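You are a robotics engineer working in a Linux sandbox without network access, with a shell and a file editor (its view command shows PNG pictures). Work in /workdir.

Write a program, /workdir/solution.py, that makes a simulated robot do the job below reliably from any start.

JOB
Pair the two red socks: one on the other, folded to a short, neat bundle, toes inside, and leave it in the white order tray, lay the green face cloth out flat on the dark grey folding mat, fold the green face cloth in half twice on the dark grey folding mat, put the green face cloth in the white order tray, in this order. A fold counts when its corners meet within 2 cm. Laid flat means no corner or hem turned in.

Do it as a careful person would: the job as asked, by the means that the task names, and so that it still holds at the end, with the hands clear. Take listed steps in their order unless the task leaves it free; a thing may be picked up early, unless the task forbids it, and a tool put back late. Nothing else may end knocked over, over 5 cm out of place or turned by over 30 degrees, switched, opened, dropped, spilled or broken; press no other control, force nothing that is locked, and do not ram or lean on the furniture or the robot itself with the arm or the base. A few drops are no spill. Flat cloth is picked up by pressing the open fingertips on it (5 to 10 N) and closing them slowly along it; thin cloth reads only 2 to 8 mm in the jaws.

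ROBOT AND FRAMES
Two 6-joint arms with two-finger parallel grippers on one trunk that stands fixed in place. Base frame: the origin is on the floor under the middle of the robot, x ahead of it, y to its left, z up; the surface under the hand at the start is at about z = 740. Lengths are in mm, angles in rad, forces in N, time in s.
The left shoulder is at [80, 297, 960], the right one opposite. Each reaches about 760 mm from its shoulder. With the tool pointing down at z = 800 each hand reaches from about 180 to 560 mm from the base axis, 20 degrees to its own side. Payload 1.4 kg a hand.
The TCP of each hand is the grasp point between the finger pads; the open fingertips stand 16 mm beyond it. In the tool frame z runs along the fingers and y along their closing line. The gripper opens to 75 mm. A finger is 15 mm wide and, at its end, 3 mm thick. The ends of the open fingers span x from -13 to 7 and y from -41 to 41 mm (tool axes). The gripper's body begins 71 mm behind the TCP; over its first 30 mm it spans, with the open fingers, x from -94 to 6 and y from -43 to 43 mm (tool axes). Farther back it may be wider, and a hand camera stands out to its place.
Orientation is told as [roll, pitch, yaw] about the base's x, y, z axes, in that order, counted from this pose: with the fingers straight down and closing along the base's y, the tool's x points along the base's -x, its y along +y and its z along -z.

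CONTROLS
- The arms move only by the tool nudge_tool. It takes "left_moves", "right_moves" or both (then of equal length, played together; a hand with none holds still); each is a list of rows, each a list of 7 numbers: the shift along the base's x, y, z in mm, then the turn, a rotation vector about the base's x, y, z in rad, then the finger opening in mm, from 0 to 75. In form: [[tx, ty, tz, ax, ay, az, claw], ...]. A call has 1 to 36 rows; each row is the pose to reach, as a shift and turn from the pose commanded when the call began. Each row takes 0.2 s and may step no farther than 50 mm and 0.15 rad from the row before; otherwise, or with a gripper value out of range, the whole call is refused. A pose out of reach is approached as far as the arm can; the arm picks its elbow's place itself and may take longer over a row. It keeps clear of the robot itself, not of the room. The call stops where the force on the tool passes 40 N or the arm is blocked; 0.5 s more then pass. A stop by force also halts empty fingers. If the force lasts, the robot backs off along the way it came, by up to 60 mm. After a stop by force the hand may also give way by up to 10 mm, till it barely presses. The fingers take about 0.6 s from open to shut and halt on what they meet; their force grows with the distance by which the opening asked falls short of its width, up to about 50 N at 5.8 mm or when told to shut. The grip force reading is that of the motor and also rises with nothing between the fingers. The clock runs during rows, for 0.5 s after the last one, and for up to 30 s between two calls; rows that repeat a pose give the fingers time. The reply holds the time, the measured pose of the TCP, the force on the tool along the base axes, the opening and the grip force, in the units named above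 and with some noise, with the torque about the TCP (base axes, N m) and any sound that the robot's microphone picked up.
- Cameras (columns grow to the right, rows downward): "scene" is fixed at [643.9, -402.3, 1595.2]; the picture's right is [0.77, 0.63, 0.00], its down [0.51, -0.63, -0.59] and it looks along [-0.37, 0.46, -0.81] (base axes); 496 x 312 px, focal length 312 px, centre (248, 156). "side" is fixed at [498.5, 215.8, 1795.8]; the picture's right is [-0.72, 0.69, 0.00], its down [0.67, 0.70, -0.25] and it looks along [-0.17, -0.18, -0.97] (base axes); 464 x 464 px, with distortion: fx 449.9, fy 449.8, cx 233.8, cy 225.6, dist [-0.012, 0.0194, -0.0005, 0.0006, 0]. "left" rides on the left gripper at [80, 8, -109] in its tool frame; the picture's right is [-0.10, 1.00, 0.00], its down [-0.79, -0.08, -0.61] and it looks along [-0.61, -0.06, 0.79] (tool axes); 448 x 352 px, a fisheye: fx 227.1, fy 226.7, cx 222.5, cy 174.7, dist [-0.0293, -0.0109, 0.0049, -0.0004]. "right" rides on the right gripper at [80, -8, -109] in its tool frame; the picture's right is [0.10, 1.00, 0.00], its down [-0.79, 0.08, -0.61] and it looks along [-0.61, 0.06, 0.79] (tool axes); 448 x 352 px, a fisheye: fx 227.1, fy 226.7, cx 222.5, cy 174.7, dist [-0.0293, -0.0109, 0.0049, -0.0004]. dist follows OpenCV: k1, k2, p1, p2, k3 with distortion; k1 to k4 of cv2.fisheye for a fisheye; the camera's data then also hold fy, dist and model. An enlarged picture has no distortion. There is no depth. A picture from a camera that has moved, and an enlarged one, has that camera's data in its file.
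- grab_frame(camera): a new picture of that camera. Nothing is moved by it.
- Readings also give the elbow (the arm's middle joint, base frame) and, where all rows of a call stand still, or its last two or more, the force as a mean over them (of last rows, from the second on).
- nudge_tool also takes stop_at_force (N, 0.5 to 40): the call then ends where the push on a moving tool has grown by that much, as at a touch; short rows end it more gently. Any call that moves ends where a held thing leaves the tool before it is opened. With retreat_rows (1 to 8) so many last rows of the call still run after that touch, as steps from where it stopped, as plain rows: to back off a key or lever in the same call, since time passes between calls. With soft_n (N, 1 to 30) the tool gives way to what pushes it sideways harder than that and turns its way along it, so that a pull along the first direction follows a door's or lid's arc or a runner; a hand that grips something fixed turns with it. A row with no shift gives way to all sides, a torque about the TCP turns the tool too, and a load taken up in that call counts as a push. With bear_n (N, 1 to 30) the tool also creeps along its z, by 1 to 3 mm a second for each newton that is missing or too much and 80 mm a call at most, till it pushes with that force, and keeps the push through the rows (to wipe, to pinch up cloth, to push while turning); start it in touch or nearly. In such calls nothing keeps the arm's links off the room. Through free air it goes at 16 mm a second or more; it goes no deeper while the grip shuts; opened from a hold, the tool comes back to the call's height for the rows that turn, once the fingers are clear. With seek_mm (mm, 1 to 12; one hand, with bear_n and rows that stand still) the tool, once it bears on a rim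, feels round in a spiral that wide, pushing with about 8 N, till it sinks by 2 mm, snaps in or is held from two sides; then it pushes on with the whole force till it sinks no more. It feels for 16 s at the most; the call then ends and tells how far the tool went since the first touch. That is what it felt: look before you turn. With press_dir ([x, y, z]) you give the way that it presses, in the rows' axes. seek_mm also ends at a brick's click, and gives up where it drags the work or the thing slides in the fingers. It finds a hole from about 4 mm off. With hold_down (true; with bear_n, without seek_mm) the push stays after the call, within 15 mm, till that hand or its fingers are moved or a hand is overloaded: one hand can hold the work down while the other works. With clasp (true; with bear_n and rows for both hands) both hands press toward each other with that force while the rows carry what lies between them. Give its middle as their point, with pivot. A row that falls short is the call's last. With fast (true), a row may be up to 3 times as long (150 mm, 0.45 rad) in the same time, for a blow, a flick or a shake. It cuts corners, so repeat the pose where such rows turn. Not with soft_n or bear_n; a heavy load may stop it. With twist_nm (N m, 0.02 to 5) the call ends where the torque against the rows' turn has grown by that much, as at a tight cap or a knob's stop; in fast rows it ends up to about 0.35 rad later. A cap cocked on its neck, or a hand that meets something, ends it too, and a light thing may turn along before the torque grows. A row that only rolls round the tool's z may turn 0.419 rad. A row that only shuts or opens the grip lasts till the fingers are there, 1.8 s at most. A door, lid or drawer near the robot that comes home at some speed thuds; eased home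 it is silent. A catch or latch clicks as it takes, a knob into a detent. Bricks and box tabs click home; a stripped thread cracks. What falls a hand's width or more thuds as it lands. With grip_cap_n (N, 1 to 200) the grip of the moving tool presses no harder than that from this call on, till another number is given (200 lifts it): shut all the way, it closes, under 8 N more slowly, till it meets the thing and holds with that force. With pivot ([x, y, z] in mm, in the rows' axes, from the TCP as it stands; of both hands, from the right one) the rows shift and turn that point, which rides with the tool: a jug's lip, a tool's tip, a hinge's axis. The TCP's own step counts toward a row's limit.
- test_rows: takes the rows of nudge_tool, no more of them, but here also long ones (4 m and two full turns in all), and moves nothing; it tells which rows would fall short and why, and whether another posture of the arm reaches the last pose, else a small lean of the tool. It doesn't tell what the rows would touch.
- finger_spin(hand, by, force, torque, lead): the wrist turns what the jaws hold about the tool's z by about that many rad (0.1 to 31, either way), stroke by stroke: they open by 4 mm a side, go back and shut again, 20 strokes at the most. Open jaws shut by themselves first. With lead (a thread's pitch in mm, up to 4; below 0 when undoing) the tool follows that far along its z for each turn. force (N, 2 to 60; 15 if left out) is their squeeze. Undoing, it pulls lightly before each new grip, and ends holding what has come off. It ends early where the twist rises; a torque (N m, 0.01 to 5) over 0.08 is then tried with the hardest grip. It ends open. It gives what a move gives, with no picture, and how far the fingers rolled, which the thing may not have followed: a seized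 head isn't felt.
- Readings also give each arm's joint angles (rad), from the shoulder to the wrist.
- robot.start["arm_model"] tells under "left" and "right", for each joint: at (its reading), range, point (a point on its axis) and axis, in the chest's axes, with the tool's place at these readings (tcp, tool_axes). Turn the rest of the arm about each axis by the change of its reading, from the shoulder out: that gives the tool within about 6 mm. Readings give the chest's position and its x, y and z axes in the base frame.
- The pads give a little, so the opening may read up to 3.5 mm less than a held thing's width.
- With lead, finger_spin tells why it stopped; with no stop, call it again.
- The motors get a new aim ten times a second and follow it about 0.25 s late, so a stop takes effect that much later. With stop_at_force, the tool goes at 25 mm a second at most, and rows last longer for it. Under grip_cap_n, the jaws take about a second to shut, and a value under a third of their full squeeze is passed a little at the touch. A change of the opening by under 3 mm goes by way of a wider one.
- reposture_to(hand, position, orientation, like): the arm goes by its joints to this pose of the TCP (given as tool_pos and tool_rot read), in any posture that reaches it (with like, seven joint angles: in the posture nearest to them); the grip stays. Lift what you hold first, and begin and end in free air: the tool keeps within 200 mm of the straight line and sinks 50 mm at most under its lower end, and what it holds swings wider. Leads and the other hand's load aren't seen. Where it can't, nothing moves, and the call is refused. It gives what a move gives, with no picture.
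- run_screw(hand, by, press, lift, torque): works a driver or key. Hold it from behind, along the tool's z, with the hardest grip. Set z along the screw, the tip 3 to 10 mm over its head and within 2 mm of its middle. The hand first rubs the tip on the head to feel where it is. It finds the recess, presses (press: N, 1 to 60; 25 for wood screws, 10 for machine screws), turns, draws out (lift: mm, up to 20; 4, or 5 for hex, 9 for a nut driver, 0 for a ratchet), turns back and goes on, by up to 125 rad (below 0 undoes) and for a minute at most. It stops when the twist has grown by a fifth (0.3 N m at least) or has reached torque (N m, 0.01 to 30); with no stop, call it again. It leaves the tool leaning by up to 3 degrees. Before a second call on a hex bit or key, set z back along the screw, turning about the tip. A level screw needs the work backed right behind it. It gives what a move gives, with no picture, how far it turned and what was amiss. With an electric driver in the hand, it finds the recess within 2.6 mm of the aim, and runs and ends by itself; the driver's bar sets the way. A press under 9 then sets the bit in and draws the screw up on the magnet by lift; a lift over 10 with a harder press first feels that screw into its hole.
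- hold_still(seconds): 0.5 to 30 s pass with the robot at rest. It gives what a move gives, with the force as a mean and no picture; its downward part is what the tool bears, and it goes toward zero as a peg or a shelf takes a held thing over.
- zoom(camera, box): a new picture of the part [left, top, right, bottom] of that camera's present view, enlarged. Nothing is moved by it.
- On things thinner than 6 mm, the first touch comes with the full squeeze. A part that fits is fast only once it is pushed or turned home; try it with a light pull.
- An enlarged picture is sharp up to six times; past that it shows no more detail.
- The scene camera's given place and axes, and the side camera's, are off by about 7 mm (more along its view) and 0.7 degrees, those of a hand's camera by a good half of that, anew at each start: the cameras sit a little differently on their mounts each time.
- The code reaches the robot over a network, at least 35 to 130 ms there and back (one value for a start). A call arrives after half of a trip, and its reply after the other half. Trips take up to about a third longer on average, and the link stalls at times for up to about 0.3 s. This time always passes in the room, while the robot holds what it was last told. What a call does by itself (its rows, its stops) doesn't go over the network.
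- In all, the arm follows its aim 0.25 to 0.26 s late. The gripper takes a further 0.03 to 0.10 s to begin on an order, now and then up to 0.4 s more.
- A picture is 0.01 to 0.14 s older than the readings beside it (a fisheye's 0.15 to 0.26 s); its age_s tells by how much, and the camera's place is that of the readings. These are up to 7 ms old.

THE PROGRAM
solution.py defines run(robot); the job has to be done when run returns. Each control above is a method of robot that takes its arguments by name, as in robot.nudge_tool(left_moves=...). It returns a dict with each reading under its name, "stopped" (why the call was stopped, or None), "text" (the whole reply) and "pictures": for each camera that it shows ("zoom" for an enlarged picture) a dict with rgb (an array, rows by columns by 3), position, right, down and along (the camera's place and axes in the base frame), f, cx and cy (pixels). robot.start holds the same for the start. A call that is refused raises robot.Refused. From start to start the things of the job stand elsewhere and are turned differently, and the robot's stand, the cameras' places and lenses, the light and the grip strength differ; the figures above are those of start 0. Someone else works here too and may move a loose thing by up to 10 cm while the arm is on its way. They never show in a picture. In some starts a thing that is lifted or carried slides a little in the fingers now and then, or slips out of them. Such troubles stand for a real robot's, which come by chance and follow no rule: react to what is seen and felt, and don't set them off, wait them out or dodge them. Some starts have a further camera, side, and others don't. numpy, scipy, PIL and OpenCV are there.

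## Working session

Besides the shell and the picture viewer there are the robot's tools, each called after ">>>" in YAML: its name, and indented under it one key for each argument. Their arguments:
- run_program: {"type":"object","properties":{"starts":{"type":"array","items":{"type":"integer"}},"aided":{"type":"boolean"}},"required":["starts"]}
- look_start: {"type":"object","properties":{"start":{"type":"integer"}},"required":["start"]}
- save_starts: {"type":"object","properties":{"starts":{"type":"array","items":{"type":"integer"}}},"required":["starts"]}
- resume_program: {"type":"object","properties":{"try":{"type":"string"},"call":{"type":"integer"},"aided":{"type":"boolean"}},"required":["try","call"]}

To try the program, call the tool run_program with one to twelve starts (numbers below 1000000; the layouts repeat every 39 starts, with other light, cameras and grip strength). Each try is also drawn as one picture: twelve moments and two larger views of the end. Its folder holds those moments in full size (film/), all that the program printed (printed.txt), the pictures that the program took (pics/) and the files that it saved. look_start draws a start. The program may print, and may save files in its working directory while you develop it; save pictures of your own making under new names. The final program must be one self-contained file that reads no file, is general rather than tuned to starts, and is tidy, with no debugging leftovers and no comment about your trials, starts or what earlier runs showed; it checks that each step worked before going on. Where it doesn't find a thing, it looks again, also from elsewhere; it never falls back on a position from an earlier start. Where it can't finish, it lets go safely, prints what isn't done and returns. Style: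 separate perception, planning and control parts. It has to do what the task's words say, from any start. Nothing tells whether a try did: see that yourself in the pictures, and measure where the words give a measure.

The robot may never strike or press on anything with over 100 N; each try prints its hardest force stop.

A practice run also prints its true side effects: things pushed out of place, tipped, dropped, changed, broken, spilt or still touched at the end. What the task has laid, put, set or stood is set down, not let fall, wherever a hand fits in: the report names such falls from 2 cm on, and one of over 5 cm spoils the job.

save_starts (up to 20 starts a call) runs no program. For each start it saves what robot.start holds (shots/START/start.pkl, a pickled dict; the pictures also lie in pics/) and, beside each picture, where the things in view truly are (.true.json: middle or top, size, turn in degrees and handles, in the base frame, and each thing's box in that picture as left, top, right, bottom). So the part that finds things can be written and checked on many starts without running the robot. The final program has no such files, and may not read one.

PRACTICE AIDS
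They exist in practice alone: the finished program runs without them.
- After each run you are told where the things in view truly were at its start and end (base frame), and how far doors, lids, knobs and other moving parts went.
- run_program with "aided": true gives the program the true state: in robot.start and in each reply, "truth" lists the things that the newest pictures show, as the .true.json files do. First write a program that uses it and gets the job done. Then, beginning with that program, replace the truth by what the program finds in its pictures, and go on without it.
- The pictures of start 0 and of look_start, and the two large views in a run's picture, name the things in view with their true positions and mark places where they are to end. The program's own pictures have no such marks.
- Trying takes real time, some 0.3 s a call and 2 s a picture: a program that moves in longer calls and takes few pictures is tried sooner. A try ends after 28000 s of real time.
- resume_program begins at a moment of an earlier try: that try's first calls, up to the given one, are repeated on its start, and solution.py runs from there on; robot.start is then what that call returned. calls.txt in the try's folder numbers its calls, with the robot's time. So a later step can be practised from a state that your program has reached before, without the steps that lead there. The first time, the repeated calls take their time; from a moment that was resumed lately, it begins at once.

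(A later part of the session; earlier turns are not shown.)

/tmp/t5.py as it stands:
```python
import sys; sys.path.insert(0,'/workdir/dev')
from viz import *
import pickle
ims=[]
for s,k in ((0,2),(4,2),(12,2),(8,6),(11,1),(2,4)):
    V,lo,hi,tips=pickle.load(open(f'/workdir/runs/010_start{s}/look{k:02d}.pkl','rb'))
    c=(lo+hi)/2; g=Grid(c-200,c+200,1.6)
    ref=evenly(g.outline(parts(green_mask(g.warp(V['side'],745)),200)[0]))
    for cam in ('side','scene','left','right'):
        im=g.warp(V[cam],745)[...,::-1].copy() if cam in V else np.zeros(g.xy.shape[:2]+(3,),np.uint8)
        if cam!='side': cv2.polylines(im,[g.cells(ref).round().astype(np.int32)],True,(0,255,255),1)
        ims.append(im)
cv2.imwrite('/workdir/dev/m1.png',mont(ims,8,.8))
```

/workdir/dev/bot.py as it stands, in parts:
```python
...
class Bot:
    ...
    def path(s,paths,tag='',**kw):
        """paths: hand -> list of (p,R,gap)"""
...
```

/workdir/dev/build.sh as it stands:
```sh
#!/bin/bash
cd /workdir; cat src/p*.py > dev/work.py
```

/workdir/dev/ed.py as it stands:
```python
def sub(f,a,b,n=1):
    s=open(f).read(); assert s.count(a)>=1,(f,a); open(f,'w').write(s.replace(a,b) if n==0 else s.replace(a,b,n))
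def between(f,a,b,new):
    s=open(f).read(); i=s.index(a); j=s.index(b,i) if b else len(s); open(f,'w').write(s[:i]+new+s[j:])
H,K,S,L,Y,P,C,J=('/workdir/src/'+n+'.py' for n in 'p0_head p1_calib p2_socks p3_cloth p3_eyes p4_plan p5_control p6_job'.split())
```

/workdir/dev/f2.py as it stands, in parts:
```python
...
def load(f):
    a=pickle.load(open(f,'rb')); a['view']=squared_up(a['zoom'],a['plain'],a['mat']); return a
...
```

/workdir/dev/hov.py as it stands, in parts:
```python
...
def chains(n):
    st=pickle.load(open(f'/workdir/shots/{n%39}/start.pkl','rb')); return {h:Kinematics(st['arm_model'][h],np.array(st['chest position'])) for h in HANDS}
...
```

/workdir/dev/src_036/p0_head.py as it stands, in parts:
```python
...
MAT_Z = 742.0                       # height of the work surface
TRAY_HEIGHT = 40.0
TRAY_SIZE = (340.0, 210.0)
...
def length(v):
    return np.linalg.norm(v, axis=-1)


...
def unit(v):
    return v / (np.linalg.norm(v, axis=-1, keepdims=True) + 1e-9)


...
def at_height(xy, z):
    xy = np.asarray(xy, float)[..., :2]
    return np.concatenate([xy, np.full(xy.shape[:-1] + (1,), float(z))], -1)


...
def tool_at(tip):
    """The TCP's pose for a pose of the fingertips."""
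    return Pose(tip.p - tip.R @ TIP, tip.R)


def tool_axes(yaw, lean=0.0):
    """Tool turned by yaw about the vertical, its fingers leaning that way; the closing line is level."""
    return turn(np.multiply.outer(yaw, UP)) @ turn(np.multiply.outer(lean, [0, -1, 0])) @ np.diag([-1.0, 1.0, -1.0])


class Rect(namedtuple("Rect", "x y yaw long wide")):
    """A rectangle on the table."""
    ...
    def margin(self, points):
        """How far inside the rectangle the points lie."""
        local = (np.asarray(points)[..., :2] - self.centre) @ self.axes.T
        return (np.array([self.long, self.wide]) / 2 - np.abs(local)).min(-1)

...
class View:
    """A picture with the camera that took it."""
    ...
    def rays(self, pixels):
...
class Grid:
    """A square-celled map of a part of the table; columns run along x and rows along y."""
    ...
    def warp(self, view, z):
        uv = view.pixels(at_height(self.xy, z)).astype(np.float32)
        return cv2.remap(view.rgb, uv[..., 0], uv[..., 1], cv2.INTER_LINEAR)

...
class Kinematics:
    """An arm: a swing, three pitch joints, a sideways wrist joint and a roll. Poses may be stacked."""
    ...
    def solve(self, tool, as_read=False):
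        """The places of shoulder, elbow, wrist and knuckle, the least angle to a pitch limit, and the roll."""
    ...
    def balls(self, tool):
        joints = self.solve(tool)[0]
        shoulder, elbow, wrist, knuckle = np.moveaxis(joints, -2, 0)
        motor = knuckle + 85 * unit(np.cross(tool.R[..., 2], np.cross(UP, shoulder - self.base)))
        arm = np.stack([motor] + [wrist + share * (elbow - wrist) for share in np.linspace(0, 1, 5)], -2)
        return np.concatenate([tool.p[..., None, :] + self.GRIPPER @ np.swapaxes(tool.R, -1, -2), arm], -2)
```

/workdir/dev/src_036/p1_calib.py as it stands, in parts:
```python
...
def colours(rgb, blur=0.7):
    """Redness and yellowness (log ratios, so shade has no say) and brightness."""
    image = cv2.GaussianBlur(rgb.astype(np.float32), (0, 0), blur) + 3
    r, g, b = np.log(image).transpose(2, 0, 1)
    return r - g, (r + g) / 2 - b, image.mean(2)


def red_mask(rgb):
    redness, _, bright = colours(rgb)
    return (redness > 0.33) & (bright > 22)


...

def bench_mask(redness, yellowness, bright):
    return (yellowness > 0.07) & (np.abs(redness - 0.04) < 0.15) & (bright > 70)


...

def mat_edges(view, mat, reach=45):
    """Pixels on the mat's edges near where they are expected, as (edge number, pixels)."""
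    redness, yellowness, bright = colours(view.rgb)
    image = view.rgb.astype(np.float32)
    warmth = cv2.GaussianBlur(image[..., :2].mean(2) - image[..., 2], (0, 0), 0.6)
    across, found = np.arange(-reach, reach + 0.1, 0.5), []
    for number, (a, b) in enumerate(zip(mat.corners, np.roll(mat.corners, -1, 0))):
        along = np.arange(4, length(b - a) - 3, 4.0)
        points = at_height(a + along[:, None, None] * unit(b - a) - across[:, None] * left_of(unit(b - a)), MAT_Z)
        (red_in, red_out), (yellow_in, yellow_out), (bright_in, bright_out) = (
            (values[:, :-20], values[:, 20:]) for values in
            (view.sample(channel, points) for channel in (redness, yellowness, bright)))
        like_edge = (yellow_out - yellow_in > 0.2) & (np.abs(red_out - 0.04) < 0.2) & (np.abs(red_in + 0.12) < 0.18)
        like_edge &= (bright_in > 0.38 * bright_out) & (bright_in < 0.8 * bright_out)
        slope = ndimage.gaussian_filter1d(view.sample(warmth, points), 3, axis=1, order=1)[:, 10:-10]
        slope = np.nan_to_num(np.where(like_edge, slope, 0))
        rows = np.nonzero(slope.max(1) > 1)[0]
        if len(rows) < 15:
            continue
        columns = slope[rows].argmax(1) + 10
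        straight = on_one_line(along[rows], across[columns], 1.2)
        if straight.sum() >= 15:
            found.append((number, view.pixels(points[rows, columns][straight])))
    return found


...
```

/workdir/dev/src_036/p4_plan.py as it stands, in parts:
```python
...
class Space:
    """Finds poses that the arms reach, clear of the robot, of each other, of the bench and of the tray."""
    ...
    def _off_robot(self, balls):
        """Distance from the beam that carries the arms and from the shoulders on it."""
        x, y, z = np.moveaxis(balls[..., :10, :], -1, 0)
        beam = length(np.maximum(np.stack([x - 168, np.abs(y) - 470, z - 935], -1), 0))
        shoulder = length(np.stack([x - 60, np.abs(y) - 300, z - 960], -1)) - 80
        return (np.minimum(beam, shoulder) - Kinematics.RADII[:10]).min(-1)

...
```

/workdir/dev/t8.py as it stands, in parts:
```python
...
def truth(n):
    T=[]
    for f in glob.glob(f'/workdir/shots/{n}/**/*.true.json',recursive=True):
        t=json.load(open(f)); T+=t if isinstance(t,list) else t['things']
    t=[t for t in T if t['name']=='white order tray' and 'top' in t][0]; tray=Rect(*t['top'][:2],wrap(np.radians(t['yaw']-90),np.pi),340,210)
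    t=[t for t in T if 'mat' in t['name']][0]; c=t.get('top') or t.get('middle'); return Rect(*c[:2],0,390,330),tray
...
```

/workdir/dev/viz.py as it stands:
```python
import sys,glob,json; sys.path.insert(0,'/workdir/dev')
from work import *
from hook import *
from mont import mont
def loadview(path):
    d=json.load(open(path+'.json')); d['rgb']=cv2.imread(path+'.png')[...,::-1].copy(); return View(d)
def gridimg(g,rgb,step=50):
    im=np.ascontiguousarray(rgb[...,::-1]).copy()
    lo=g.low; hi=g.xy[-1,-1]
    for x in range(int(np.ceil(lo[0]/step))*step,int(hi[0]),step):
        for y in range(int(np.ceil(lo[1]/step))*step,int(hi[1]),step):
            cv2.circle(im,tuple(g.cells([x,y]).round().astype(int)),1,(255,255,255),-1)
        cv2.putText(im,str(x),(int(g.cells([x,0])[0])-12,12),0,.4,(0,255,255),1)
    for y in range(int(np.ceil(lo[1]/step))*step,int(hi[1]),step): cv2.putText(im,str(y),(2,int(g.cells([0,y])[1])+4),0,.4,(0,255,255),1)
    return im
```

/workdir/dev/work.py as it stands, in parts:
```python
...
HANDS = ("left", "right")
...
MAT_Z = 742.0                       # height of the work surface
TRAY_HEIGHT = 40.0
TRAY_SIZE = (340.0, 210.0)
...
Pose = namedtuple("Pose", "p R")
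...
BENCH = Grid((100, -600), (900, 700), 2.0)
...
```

View /workdir/dev/m1.png

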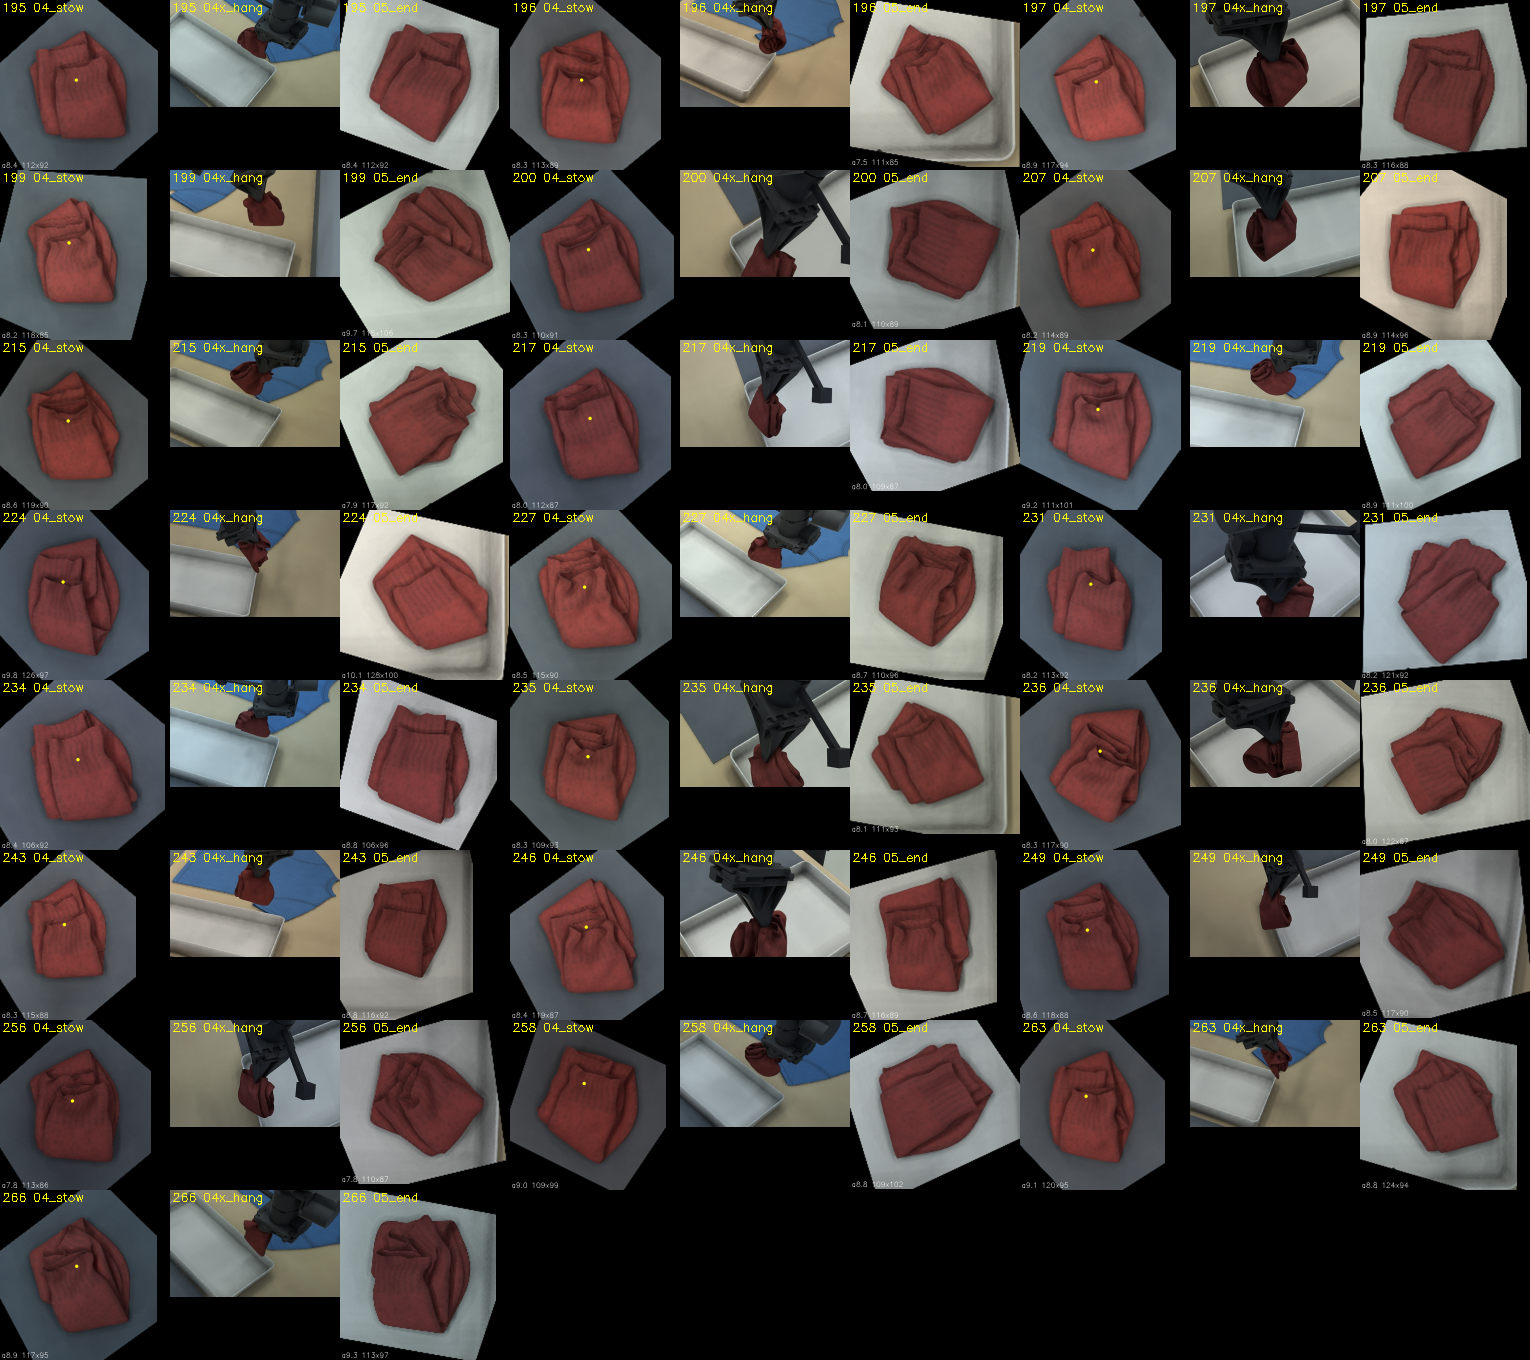

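```bash
cd /workdir; for d in runs/035* runs/036*; do echo -n "$(basename $d | cut -c1-3,10-) "; grep -h "ABOVE [0-9]" $d/log.txt | awk '{printf "%s %s %s %s %s %s | ",$3,$4,$5,$6,$7,$8}'; grep -h STORY $d/log.txt | sed 's/.*stow OK \(.*\) OK/\1/' | cut -c1-150; echo; done | grep .; grep -n "LOOK\|DO " runs/036_start254/log.txt | cut -c1-120
```

```text
035195 271 278 281 272 t4 d13 | 273 280 276 274 t4 d41 | 137 291 140 278 t4 d450 | 145 148 139 166 t12 d954 | 273 280 280 279 t4 d13 | 141 287 138 284 t6 d920 | 147 145 140 164 t11 d690 | STORY 584s stack toe cuff stow OK drag lay_out lay_out f1 f2 spread spread spread lay_out f1 f2 stow FAIL(gave up)
035196 274 280 277 276 t4 d0 | 279 279 275 276 t4 d0 | 140 293 140 282 t3 d63 | 150 149 148 162 t11 d866 | 143 138 150 122 t15 d514 | drag lay_out f1 f2 stow
035197 262 272 270 264 t38 d220 | 262 281 284 271 t33 d248 | 264 281 281 270 t31 d60 | 278 279 276 279 t3 d0 | 278 279 276 279 t4 d0 | 144 286 142 281 t6 d105 | 147 146 148 159 t11 d1451 | 146 138 155 133 t15 d398 | drag !not in the drag lay_out !right hand out of reach, lay_out lay_out !not in the lay_out f1 !stopped in row 2 (left h f1 f2 stow
035199 277 279 280 278 t4 d39 | 279 278 276 279 t4 d0 | 137 291 138 282 t2 d243 | 145 147 142 160 t8 d657 | 143 151 152 141 t13 d800 | drag lay_out lay_out f1 f2 stow
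035200 279 288 266 260 t48 d23 | 284 292 279 242 t15 d458 | 238 291 257 256 t25 d2146 | 280 281 277 277 t4 d0 | 275 280 280 282 t4 d0 | 276 280 279 281 t4 d0 | 141 290 142 285 t7 d42 | 148 149 142 164 t11 d1833 | 145 143 155 142 t11 d624 | drag lay_out !left hand out of reach,  lay_out !left hand out of reach,  spread lay_out lay_out lay_out lay_out f1 f2 stow
035207 208 282 293 283 t16 d0 | 279 279 273 279 t6 d6 | 278 278 273 278 t4 d0 | 138 290 140 283 t7 d801 | 145 144 143 160 t12 d630 | 149 135 151 129 t22 d342 | drag lay_out !not in the lay_out lay_out lay_out f1 f2 stow
035215 265 288 256 235 t16 d3483 | 274 282 284 279 t3 d15 | 137 293 139 281 t2 d151 | 140 143 139 156 t6 d824 | 161 153 148 153 t17 d1266 | drag lay_out f1 f2 stow
035217 272 276 271 274 t5 d0 | 274 277 279 278 t4 d0 | 274 278 279 278 t5 d0 | 278 279 277 279 t3 d0 | 278 278 277 280 t3 d0 | 278 279 277 279 t3 d0 | 278 278 278 278 t3 d0 | 278 278 278 280 t3 d0 | 279 279 278 276 t4 d0 | 277 278 280 280 t4 d0 | 278 278 279 279 t4 d0 | STORY 621s stack toe cuff stow OK drag lay_out lay_out lay_out lay_out lay_out lay_out lay_out lay_out lay_out lay_out lay_out FAIL(gave up)
035219 278 275 281 281 t4 d33 | 280 278 275 280 t5 d0 | 147 297 141 285 t5 d56 | 151 156 150 160 t11 d1297 | 165 138 151 134 t16 d527 | drag lay_out lay_out f1 f2 stow
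035224 277 282 275 279 t5 d0 | 276 282 281 281 t3 d0 | 276 280 281 283 t5 d0 | 278 280 282 281 t4 d0 | 280 282 280 280 t4 d0 | 277 282 282 282 t6 d0 | 278 281 283 280 t5 d0 | 281 282 278 279 t5 d0 | 280 282 278 280 t6 d0 | 280 282 279 281 t5 d0 | STORY 629s stack toe cuff stow OK drag lay_out lay_out f1 !stopped in row 3 (left h lay_out lay_out f1 !stopped in row 3 (left h lay_out lay_out lay_o
035227 284 293 269 206 t13 d3639 | 281 281 278 279 t5 d0 | 144 298 140 283 t3 d7 | 143 148 143 155 t4 d969 | 144 144 158 142 t8 d529 | drag lay_out f1 f2 stow
035231 277 279 274 275 t5 d0 | 136 290 139 280 t4 d545 | 150 153 151 154 t16 d1394 | 144 143 174 142 t21 d594 | STORY 607s stack toe cuff stow OK drag lay_out f1 f2 stow spread spread spread spread spread lay_out lay_out FAIL(gave up)
036234 278 278 259 271 t27 d180 | 280 279 277 275 t3 d121 | 278 278 278 277 t2 d110 | 148 289 136 289 t10 d468 | 139 142 148 152 t5 d1237 | STORY 376s stack toe cuff stow OK drag lay_out lay_out f1 f2 stow FAIL(time)
036235 273 278 276 274 t5 d1 | 276 278 274 278 t5 d0 | 136 290 140 285 t6 d577 | 139 141 143 158 t6 d1009 | 157 147 147 146 t8 d0 | drag lay_out f1 f2 stow
036236 282 287 262 255 t48 d385 | 277 280 280 279 t5 d10 | 142 290 145 287 t2 d145 | 143 144 145 155 t10 d1671 | 158 143 148 128 t10 d250 | drag !not in the drag lay_out f1 f2 stow
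036241 
036243 252 279 284 269 t23 d151 | 278 278 276 277 t3 d0 | 276 278 276 278 t4 d0 | 140 285 136 286 t12 d413 | 144 146 142 149 t4 d878 | 146 136 147 134 t6 d85 | drag !not in the drag lay_out lay_out f1 f2 stow
036246 281 282 278 280 t3 d0 | 144 292 140 284 t4 d367 | 140 143 141 154 t8 d1011 | 160 144 154 141 t8 d377 | drag lay_out f1 f2 stow
036249 280 237 268 278 t41 d220 | 282 247 268 280 t38 d449 | 282 281 278 279 t3 d128 | 142 292 138 286 t5 d929 | 144 149 147 149 t8 d920 | 142 156 152 146 t8 d119 | drag lay_out !not in the lay_out f1 f2 stow
036254 STORY 214s stack toe cuff cuff !there is no way to reach !there is no way to reach !there is no way to reach !there is no way to reach FAIL(gave up)
036256 277 279 276 275 t4 d14 | 278 279 276 280 t4 d0 | 139 293 141 279 t9 d556 | 142 144 145 155 t10 d741 | 159 152 162 148 t8 d278 | drag lay_out lay_out f1 f2 stow
036258 251 282 286 268 t19 d177 | 278 277 276 278 t6 d16 | 281 278 272 278 t5 d0 | 139 284 136 279 t3 d61 | 141 145 146 151 t9 d696 | 150 145 154 137 t8 d146 | drag lay_out lay_out f1 f2 stow
036263 275 279 278 277 t3 d0 | 276 277 280 279 t3 d0 | 277 280 277 277 t4 d0 | 278 279 274 278 t5 d0 | 136 289 141 278 t3 d115 | 138 141 139 156 t5 d925 | STORY 497s stack toe cuff stow OK drag lay_out lay_out lay_out lay_out f1 f2 stow FAIL(time)
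036266 282 283 281 279 t4 d0 | 143 301 143 283 t4 d540 | 143 146 147 157 t9 d985 | 159 151 160 149 t7 d91 | drag lay_out f1 f2 stow
7:== LOOK 1 call 20 [a19.1 290x118 s313][a19.1 290x119 s312] at [441.6 -89.3] tray [402. 214.]
8:== DO stack 1.1 l[322.8  46.5]y0l4>[471.4  26.8]y0 r[ 206.8 -163.8]y-60l-28>[ 356.4 -183.7]y-60 edges l[323.2  66.5]>[
24:== LOOK 2 call 37 [a21.1 289x119 s303] at [439.5 -88.1] tray [402. 214.]
28:== DO toe 0.1 r[ 364.  -180.7]y-55l4>[446.9 -91.9]y-30 edges r[ 339.7 -198.4]>[462.1 -66. ]
43:== LOOK 3 call 57 [a15.2 214x96 s203] at [457.8 -66. ] tray [402. 214.]
47:== DO cuff 0.1 r[464.6   7. ]y-5l24>[ 430.9 -130.5]y-25 edges r[466.8  38.9]>[ 416.9 -159.2]
63:== LOOK 4 call 78 [a14.1 179x116 s192] at [ 438.1 -136.7] tray [402. 214.]
67:== DO cuff 0.0 r[425.9 -63.5]y5l8>[ 436.4 -198.3]y5 edges r[422.4 -31.7]>[ 437.9 -230.3]
84:== LOOK 5 call 100 [a13.1 136x134 s172] at [ 446.9 -200.1] tray [402. 214.]
91:== LOOK 6 call 110 [a13.1 135x134 s172] at [ 447. -200.] tray [402. 214.]
98:== LOOK 7 call 120 [a13.1 135x134 s172] at [ 447. -200.] tray [402. 214.]
105:== LOOK 8 call 130 [a13.1 135x134 s172] at [ 447. -200.] tray [402. 214.]
```

```bash
cd /workdir; cp -r src dev/src_before_mat; cat > /tmp/e.py <<'E'
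import sys; sys.path.insert(0,'/workdir/dev')
from ed import *
between(K,'def bench_mask','def mat_edges','''def against_bench(view, z):
    """A map of the colours at a height, as they differ from the bench's: the yellowest of the large light surfaces."""
    redness, yellowness, bright = colours(BENCH.warp(view, z), 0.8)
    bench = (bright > 70) & (np.abs(redness - 0.04) < 0.2)
    if bench.sum() < 2000:
        return redness, yellowness, 0 * bright + 1e-3
    bench &= np.abs(yellowness - np.percentile(yellowness[bench], 75, method="lower")) < 0.07
    return (redness - np.median(redness[bench]), yellowness - np.median(yellowness[bench]),
            bright / np.median(bright[bench]))


def is_bench(redness, yellowness, bright):
    return (np.abs(redness) < 0.1) & (np.abs(yellowness) < 0.07) & (bright > 0.5)


def best_rect(size, yaws, area, rim=None, doubt=0.0):
    """The score and the rectangle of a size that has most of the area inside it, least around it, and the rim on it."""
    around, best = Grid((-280, -280), (281, 281), BENCH.cell), (-np.inf, None)
    for yaw in yaws:
        depth = Rect(0, 0, yaw, *size).margin(around.xy)
        inside, outside, edge = depth > 0, (depth < -2) & (depth > -16), np.exp(-((depth - 3) / 3) ** 2)
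        score = cv2.filter2D(area, -1, inside / inside.sum() - 0.6 * outside / outside.sum(), borderType=0) - doubt
        if rim is not None:
            score += cv2.filter2D(rim, -1, 3 * edge / edge.sum(), borderType=0)
        if score.max() > best[0]:
            best = (score.max(), Rect(*BENCH.xy.reshape(-1, 2)[score.argmax()], yaw, *size))
    return best


def find_tray(view, last=None):
    """The tray's rim: a bright line round a white area on the yellow bench.

    Near the place where it was last seen, the tray is also found when a good part of it is hidden.
    """
    redness, yellowness, bright = against_bench(view, MAT_Z + TRAY_HEIGHT - 2)
    white = (yellowness < -0.1) & (np.abs(redness + 0.04) < 0.14) & (bright > 0.9)
    line = np.minimum(cv2.morphologyEx(np.log(bright), cv2.MORPH_TOPHAT, np.ones((9, 9))), 0.3) * (bright > 0.8)
    moved = length(BENCH.xy - last.centre) if last else 0
    score, tray = best_rect(TRAY_SIZE, np.arange(-0.6, 0.61, 0.015),
                            white.astype(np.float32) - is_bench(redness, yellowness, bright), line,
                            0.05 * (1 - np.exp(-(moved / 12) ** 2)) + (moved > 130))
    return tray if score > (0.5 if last else 0.9) else None


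def find_mat(view):
    """The dark grey rectangle on the bench, roughly. Socks may lie on it, and an arm may hide a part of it."""
    redness, yellowness, bright = against_bench(view, MAT_Z)
    grey = (np.abs(yellowness + 0.35) < 0.13) & (np.abs(redness + 0.15) < 0.12) & (bright > 0.36) & (bright < 0.72)
    covered = grey | red_mask(BENCH.warp(view, MAT_Z))
    score, mat = best_rect(MAT_SIZE, np.arange(-0.4, 0.41, 0.025),
                           covered.astype(np.float32) - is_bench(redness, yellowness, bright))
    find_mat.score=score
    return mat if score > 0.7 else None


''')
sub(H,"TRAY_HEIGHT = 40.0","MAT_SIZE = (390.0, 330.0)\nTRAY_HEIGHT = 40.0")
sub(K,"    return tray if score","    find_tray.score=score\n    return tray if score")
E
python3 /tmp/e.py; bash dev/build.sh; cat > dev/t10.py <<'E'
import sys; sys.path.insert(0,'/workdir/dev')
from t8 import *
np.set_printoptions(precision=2)
R=[]
for n in sorted(map(int,os.listdir('/workdir/shots')))[int(sys.argv[1])::2]:
    st=pickle.load(open(f'/workdir/shots/{n}/start.pkl','rb')); mat,tray=truth(n)
    for cam in('scene','side'):
        v=View(st['pictures'][cam]); t0=time.time(); m=find_mat(v); t1=time.time(); t=find_tray(v); t2=time.time()
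        row=[find_mat.score,length(m.centre-mat.centre) if m else -1,m.yaw if m else 0,find_tray.score,length(t.centre-tray.centre) if t else -1,t.yaw-tray.yaw if t else 0,t1-t0,t2-t1]; R.append(row)
        if not(0<=row[1]<30 and 0<=row[4]<30 and row[0]>.9 and row[3]>1): print(n,cam,np.array(row))
print(np.percentile(R,[0,5,50,95,100],axis=0))
E
(python3 dev/t10.py 0 > /tmp/a.txt & python3 dev/t10.py 1 > /tmp/b.txt; wait); cat /tmp/a.txt /tmp/b.txt
```

```text
4 scene [ 1.15  8.25  0.    1.15 34.48  0.01  0.59  2.17]
38 scene [ 1.22 22.8   0.03  1.1  33.96  0.02  0.51  1.99]
241 scene [ 0.99 40.5   0.    1.15 23.35  0.    0.55  2.09]
266 side [ 0.8   2.83  0.    1.38 18.68  0.01  0.51  1.98]
1021 side [ 0.96  4.47  0.    0.8  -1.    0.    0.56  2.05]
1031 scene [ 1.26 36.22  0.    1.34 23.09  0.    0.48  1.94]
[[ 0.8   2.   -0.02  0.8  -1.   -0.03  0.48  1.91]
 [ 0.99  3.    0.    1.1   3.09 -0.01  0.5   1.94]
 [ 1.25  8.37  0.    1.41  9.22  0.    0.54  2.09]
 [ 1.45 25.59  0.03  1.86 23.35  0.02  0.6   2.29]
 [ 1.47 40.5   0.03  1.94 34.48  0.02  0.63  2.39]]
19 scene [ 1.34 23.41  0.    1.33 33.54 -0.01  0.54  2.13]
23 scene [ 1.17 25.06  0.    1.   19.42 -0.01  0.53  2.13]
31 scene [ 1.28 16.12  0.    0.98 17.   -0.01  0.52  2.06]
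1024 scene [ 1.26 34.    0.    1.34 22.02  0.    0.5   2.01]
[[ 1.    2.   -0.02  0.98  3.   -0.02  0.47  1.89]
 [ 1.14  2.83  0.    1.11  3.   -0.01  0.5   1.93]
 [ 1.29  8.94  0.    1.45  8.88  0.    0.55  2.09]
 [ 1.46 24.28  0.    1.78 26.31  0.01  0.59  2.2 ]
 [ 1.48 34.    0.03  1.92 33.54  0.03  0.63  2.3 ]]
```

```bash
cd /workdir; cat > /tmp/t.py <<'E'
import sys; sys.path.insert(0,'/workdir/dev')
from t5 import *
np.set_printoptions(precision=2)
st=pickle.load(open('/workdir/shots/0/start.pkl','rb')); sp=Space({h:Kinematics(st['arm_model'][h],np.array(st['chest position'])) for h in HANDS}); ch=sp.chains['left']
print(ch.base,ch.shoulder,ch.links,ch.limits,st['arm_model']['left']['range'])
for z in(940,1000,1050,1100,1150,1200):
    print(z,*[f"r{r}:"+','.join(f"{ch.solve(tool_at(Pose(at_height(ch.base+[r,0,0],z),tool_axes(0.,l))))[1]:.2f}" for l in(0,.3,.6)) for r in(150,200,250,300,350)])
print(ch.solve(tool_at(Pose(np.array([260,500,940.]),tool_axes(0.))))[0])
E
python3 /tmp/t.py
```

```text
[ 59.9 300.  959.9] 19.9744837229902 [263.97 252.18  73.97] [[-3.11  0.49]
 [-0.21  2.81]
 [-1.3   1.77]] [[-2.58309, 3.01942], [-1.53589, 2.05949], [0.0, 0.0], [0.03491, 3.05433], [-1.53589, 1.53589], [0.03491, 3.10669], [-2.05949, 2.05949]]
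940 r150:0.27,0.41,0.52 r200:0.31,0.52,0.60 r250:0.31,0.58,0.69 r300:0.27,0.60,0.81 r350:0.19,0.59,0.97
1000 r150:0.04,0.20,0.36 r200:0.07,0.29,0.51 r250:0.07,0.35,0.62 r300:0.03,0.37,0.70 r350:-0.07,0.35,0.74
1050 r150:-0.16,0.03,0.21 r200:-0.13,0.10,0.34 r250:-0.14,0.15,0.44 r300:-0.20,0.16,0.51 r350:-0.41,0.13,0.54
1100 r150:-0.36,-0.16,0.07 r200:-0.35,-0.09,0.18 r250:-0.39,-0.06,0.26 r300:-0.58,-0.07,0.31 r350:-0.61,-0.15,0.33
1150 r150:-0.60,-0.36,-0.10 r200:-0.65,-0.32,-0.01 r250:-0.81,-0.33,0.06 r300:-0.73,-0.45,0.09 r350:-0.67,-0.48,0.08
1200 r150:-1.02,-0.69,-0.32 r200:-0.94,-0.78,-0.25 r250:-0.86,-0.69,-0.21 r300:-0.78,-0.60,-0.24 r350:-0.72,-0.53,-0.33
[[  75.43  312.57  959.9 ]
 [ 111.84  342.04 1219.68]
 [ 307.01  500.01 1196.23]
 [ 307.01  500.01 1122.26]]
```

```bash
cd /workdir; cat > /tmp/t.py <<'E'
import sys; sys.path.insert(0,'/workdir/dev')
from t8 import *
np.set_printoptions(precision=0)
st=pickle.load(open('/workdir/shots/0/start.pkl','rb')); sp=Space({h:Kinematics(st['arm_model'][h],np.array(st['chest position'])) for h in HANDS})
PARKS=[(260,500,940,0,0),(130,580,990,0.9,0.2),(330,400,1230,0,1.3),(300,500,1130,0,0.8)]
for p in PARKS:
    t=tool_at(Pose(np.array(p[:3],float),tool_axes(*p[3:]))); print(p,sp.chains['left'].solve(t)[1:],sp._off_robot(sp.chains['left'].balls(t)))
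for n in sorted(map(int,os.listdir('/workdir/shots'))):
    st=pickle.load(open(f'/workdir/shots/{n}/start.pkl','rb')); mat,tray=truth(n); xy=BENCH.xy[::5,::5]
    work=(mat.margin(xy)>-10)|(tray.margin(xy)>0)|(Rect(mat.x,mat.y-280,0,260,240).margin(xy)>0); pts=at_height(xy[work],MAT_Z)
    for cam in('scene','side'):
      lens=np.array(st['pictures'][cam]['position']); rays=unit(pts-lens)
      for h in HANDS:
        row=[]
        for x,y,z,yaw,lean in PARKS:
            b=sp.chains[h].balls(tool_at(Pose(np.array([x,y*SIDE[h],z]),tool_axes(yaw*SIDE[h],lean))))-lens
            row.append(100*(length(np.cross(rays[:,None],b))<Kinematics.RADII).any(1).mean())
        if row[0]>0.5: print(n,cam,h,lens,np.array(row))
E
python3 /tmp/t.py
```

```text
(260, 500, 940, 0, 0) (np.float64(0.2973123315865158), np.float64(0.6804420862249301)) 89.05750749065716
(130, 580, 990, 0.9, 0.2) (np.float64(0.27992602829837976), np.float64(0.4044945377013883)) 120.45140000868415
(330, 400, 1230, 0, 1.3) (np.float64(0.7070174817215089), np.float64(0.24486626903912576)) 171.8246751831636
(300, 500, 1130, 0, 0.8) (np.float64(0.19197700763120418), np.float64(0.7755873569215036)) 199.2394035481276
14 side left [ 363.  207. 2170.] [1. 0. 1. 0.]
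15 scene left [ 598. 1096. 1608.] [4. 0. 0. 0.]
33 scene left [ 454.  684. 1550.] [7. 0. 0. 0.]
38 side left [ 542.  293. 1773.] [1. 0. 0. 0.]
241 scene left [ -39. 1097. 1521.] [14. 42.  0.  3.]
266 side left [  13.  255. 2097.] [1. 0. 3. 0.]
1002 scene left [ 442.  754. 1481.] [6. 0. 0. 0.]
1012 scene left [ 387. 1050. 1558.] [8. 0. 0. 0.]
1013 side left [ 604.  320. 2120.] [2. 0. 0. 0.]
1018 scene left [ 432.  805. 1365.] [14.  0.  0.  0.]
1021 scene left [ 323. 1044. 1681.] [31.  0.  1. 14.]
1038 scene left [ 342.  698. 1439.] [20.  0.  0.  1.]
```

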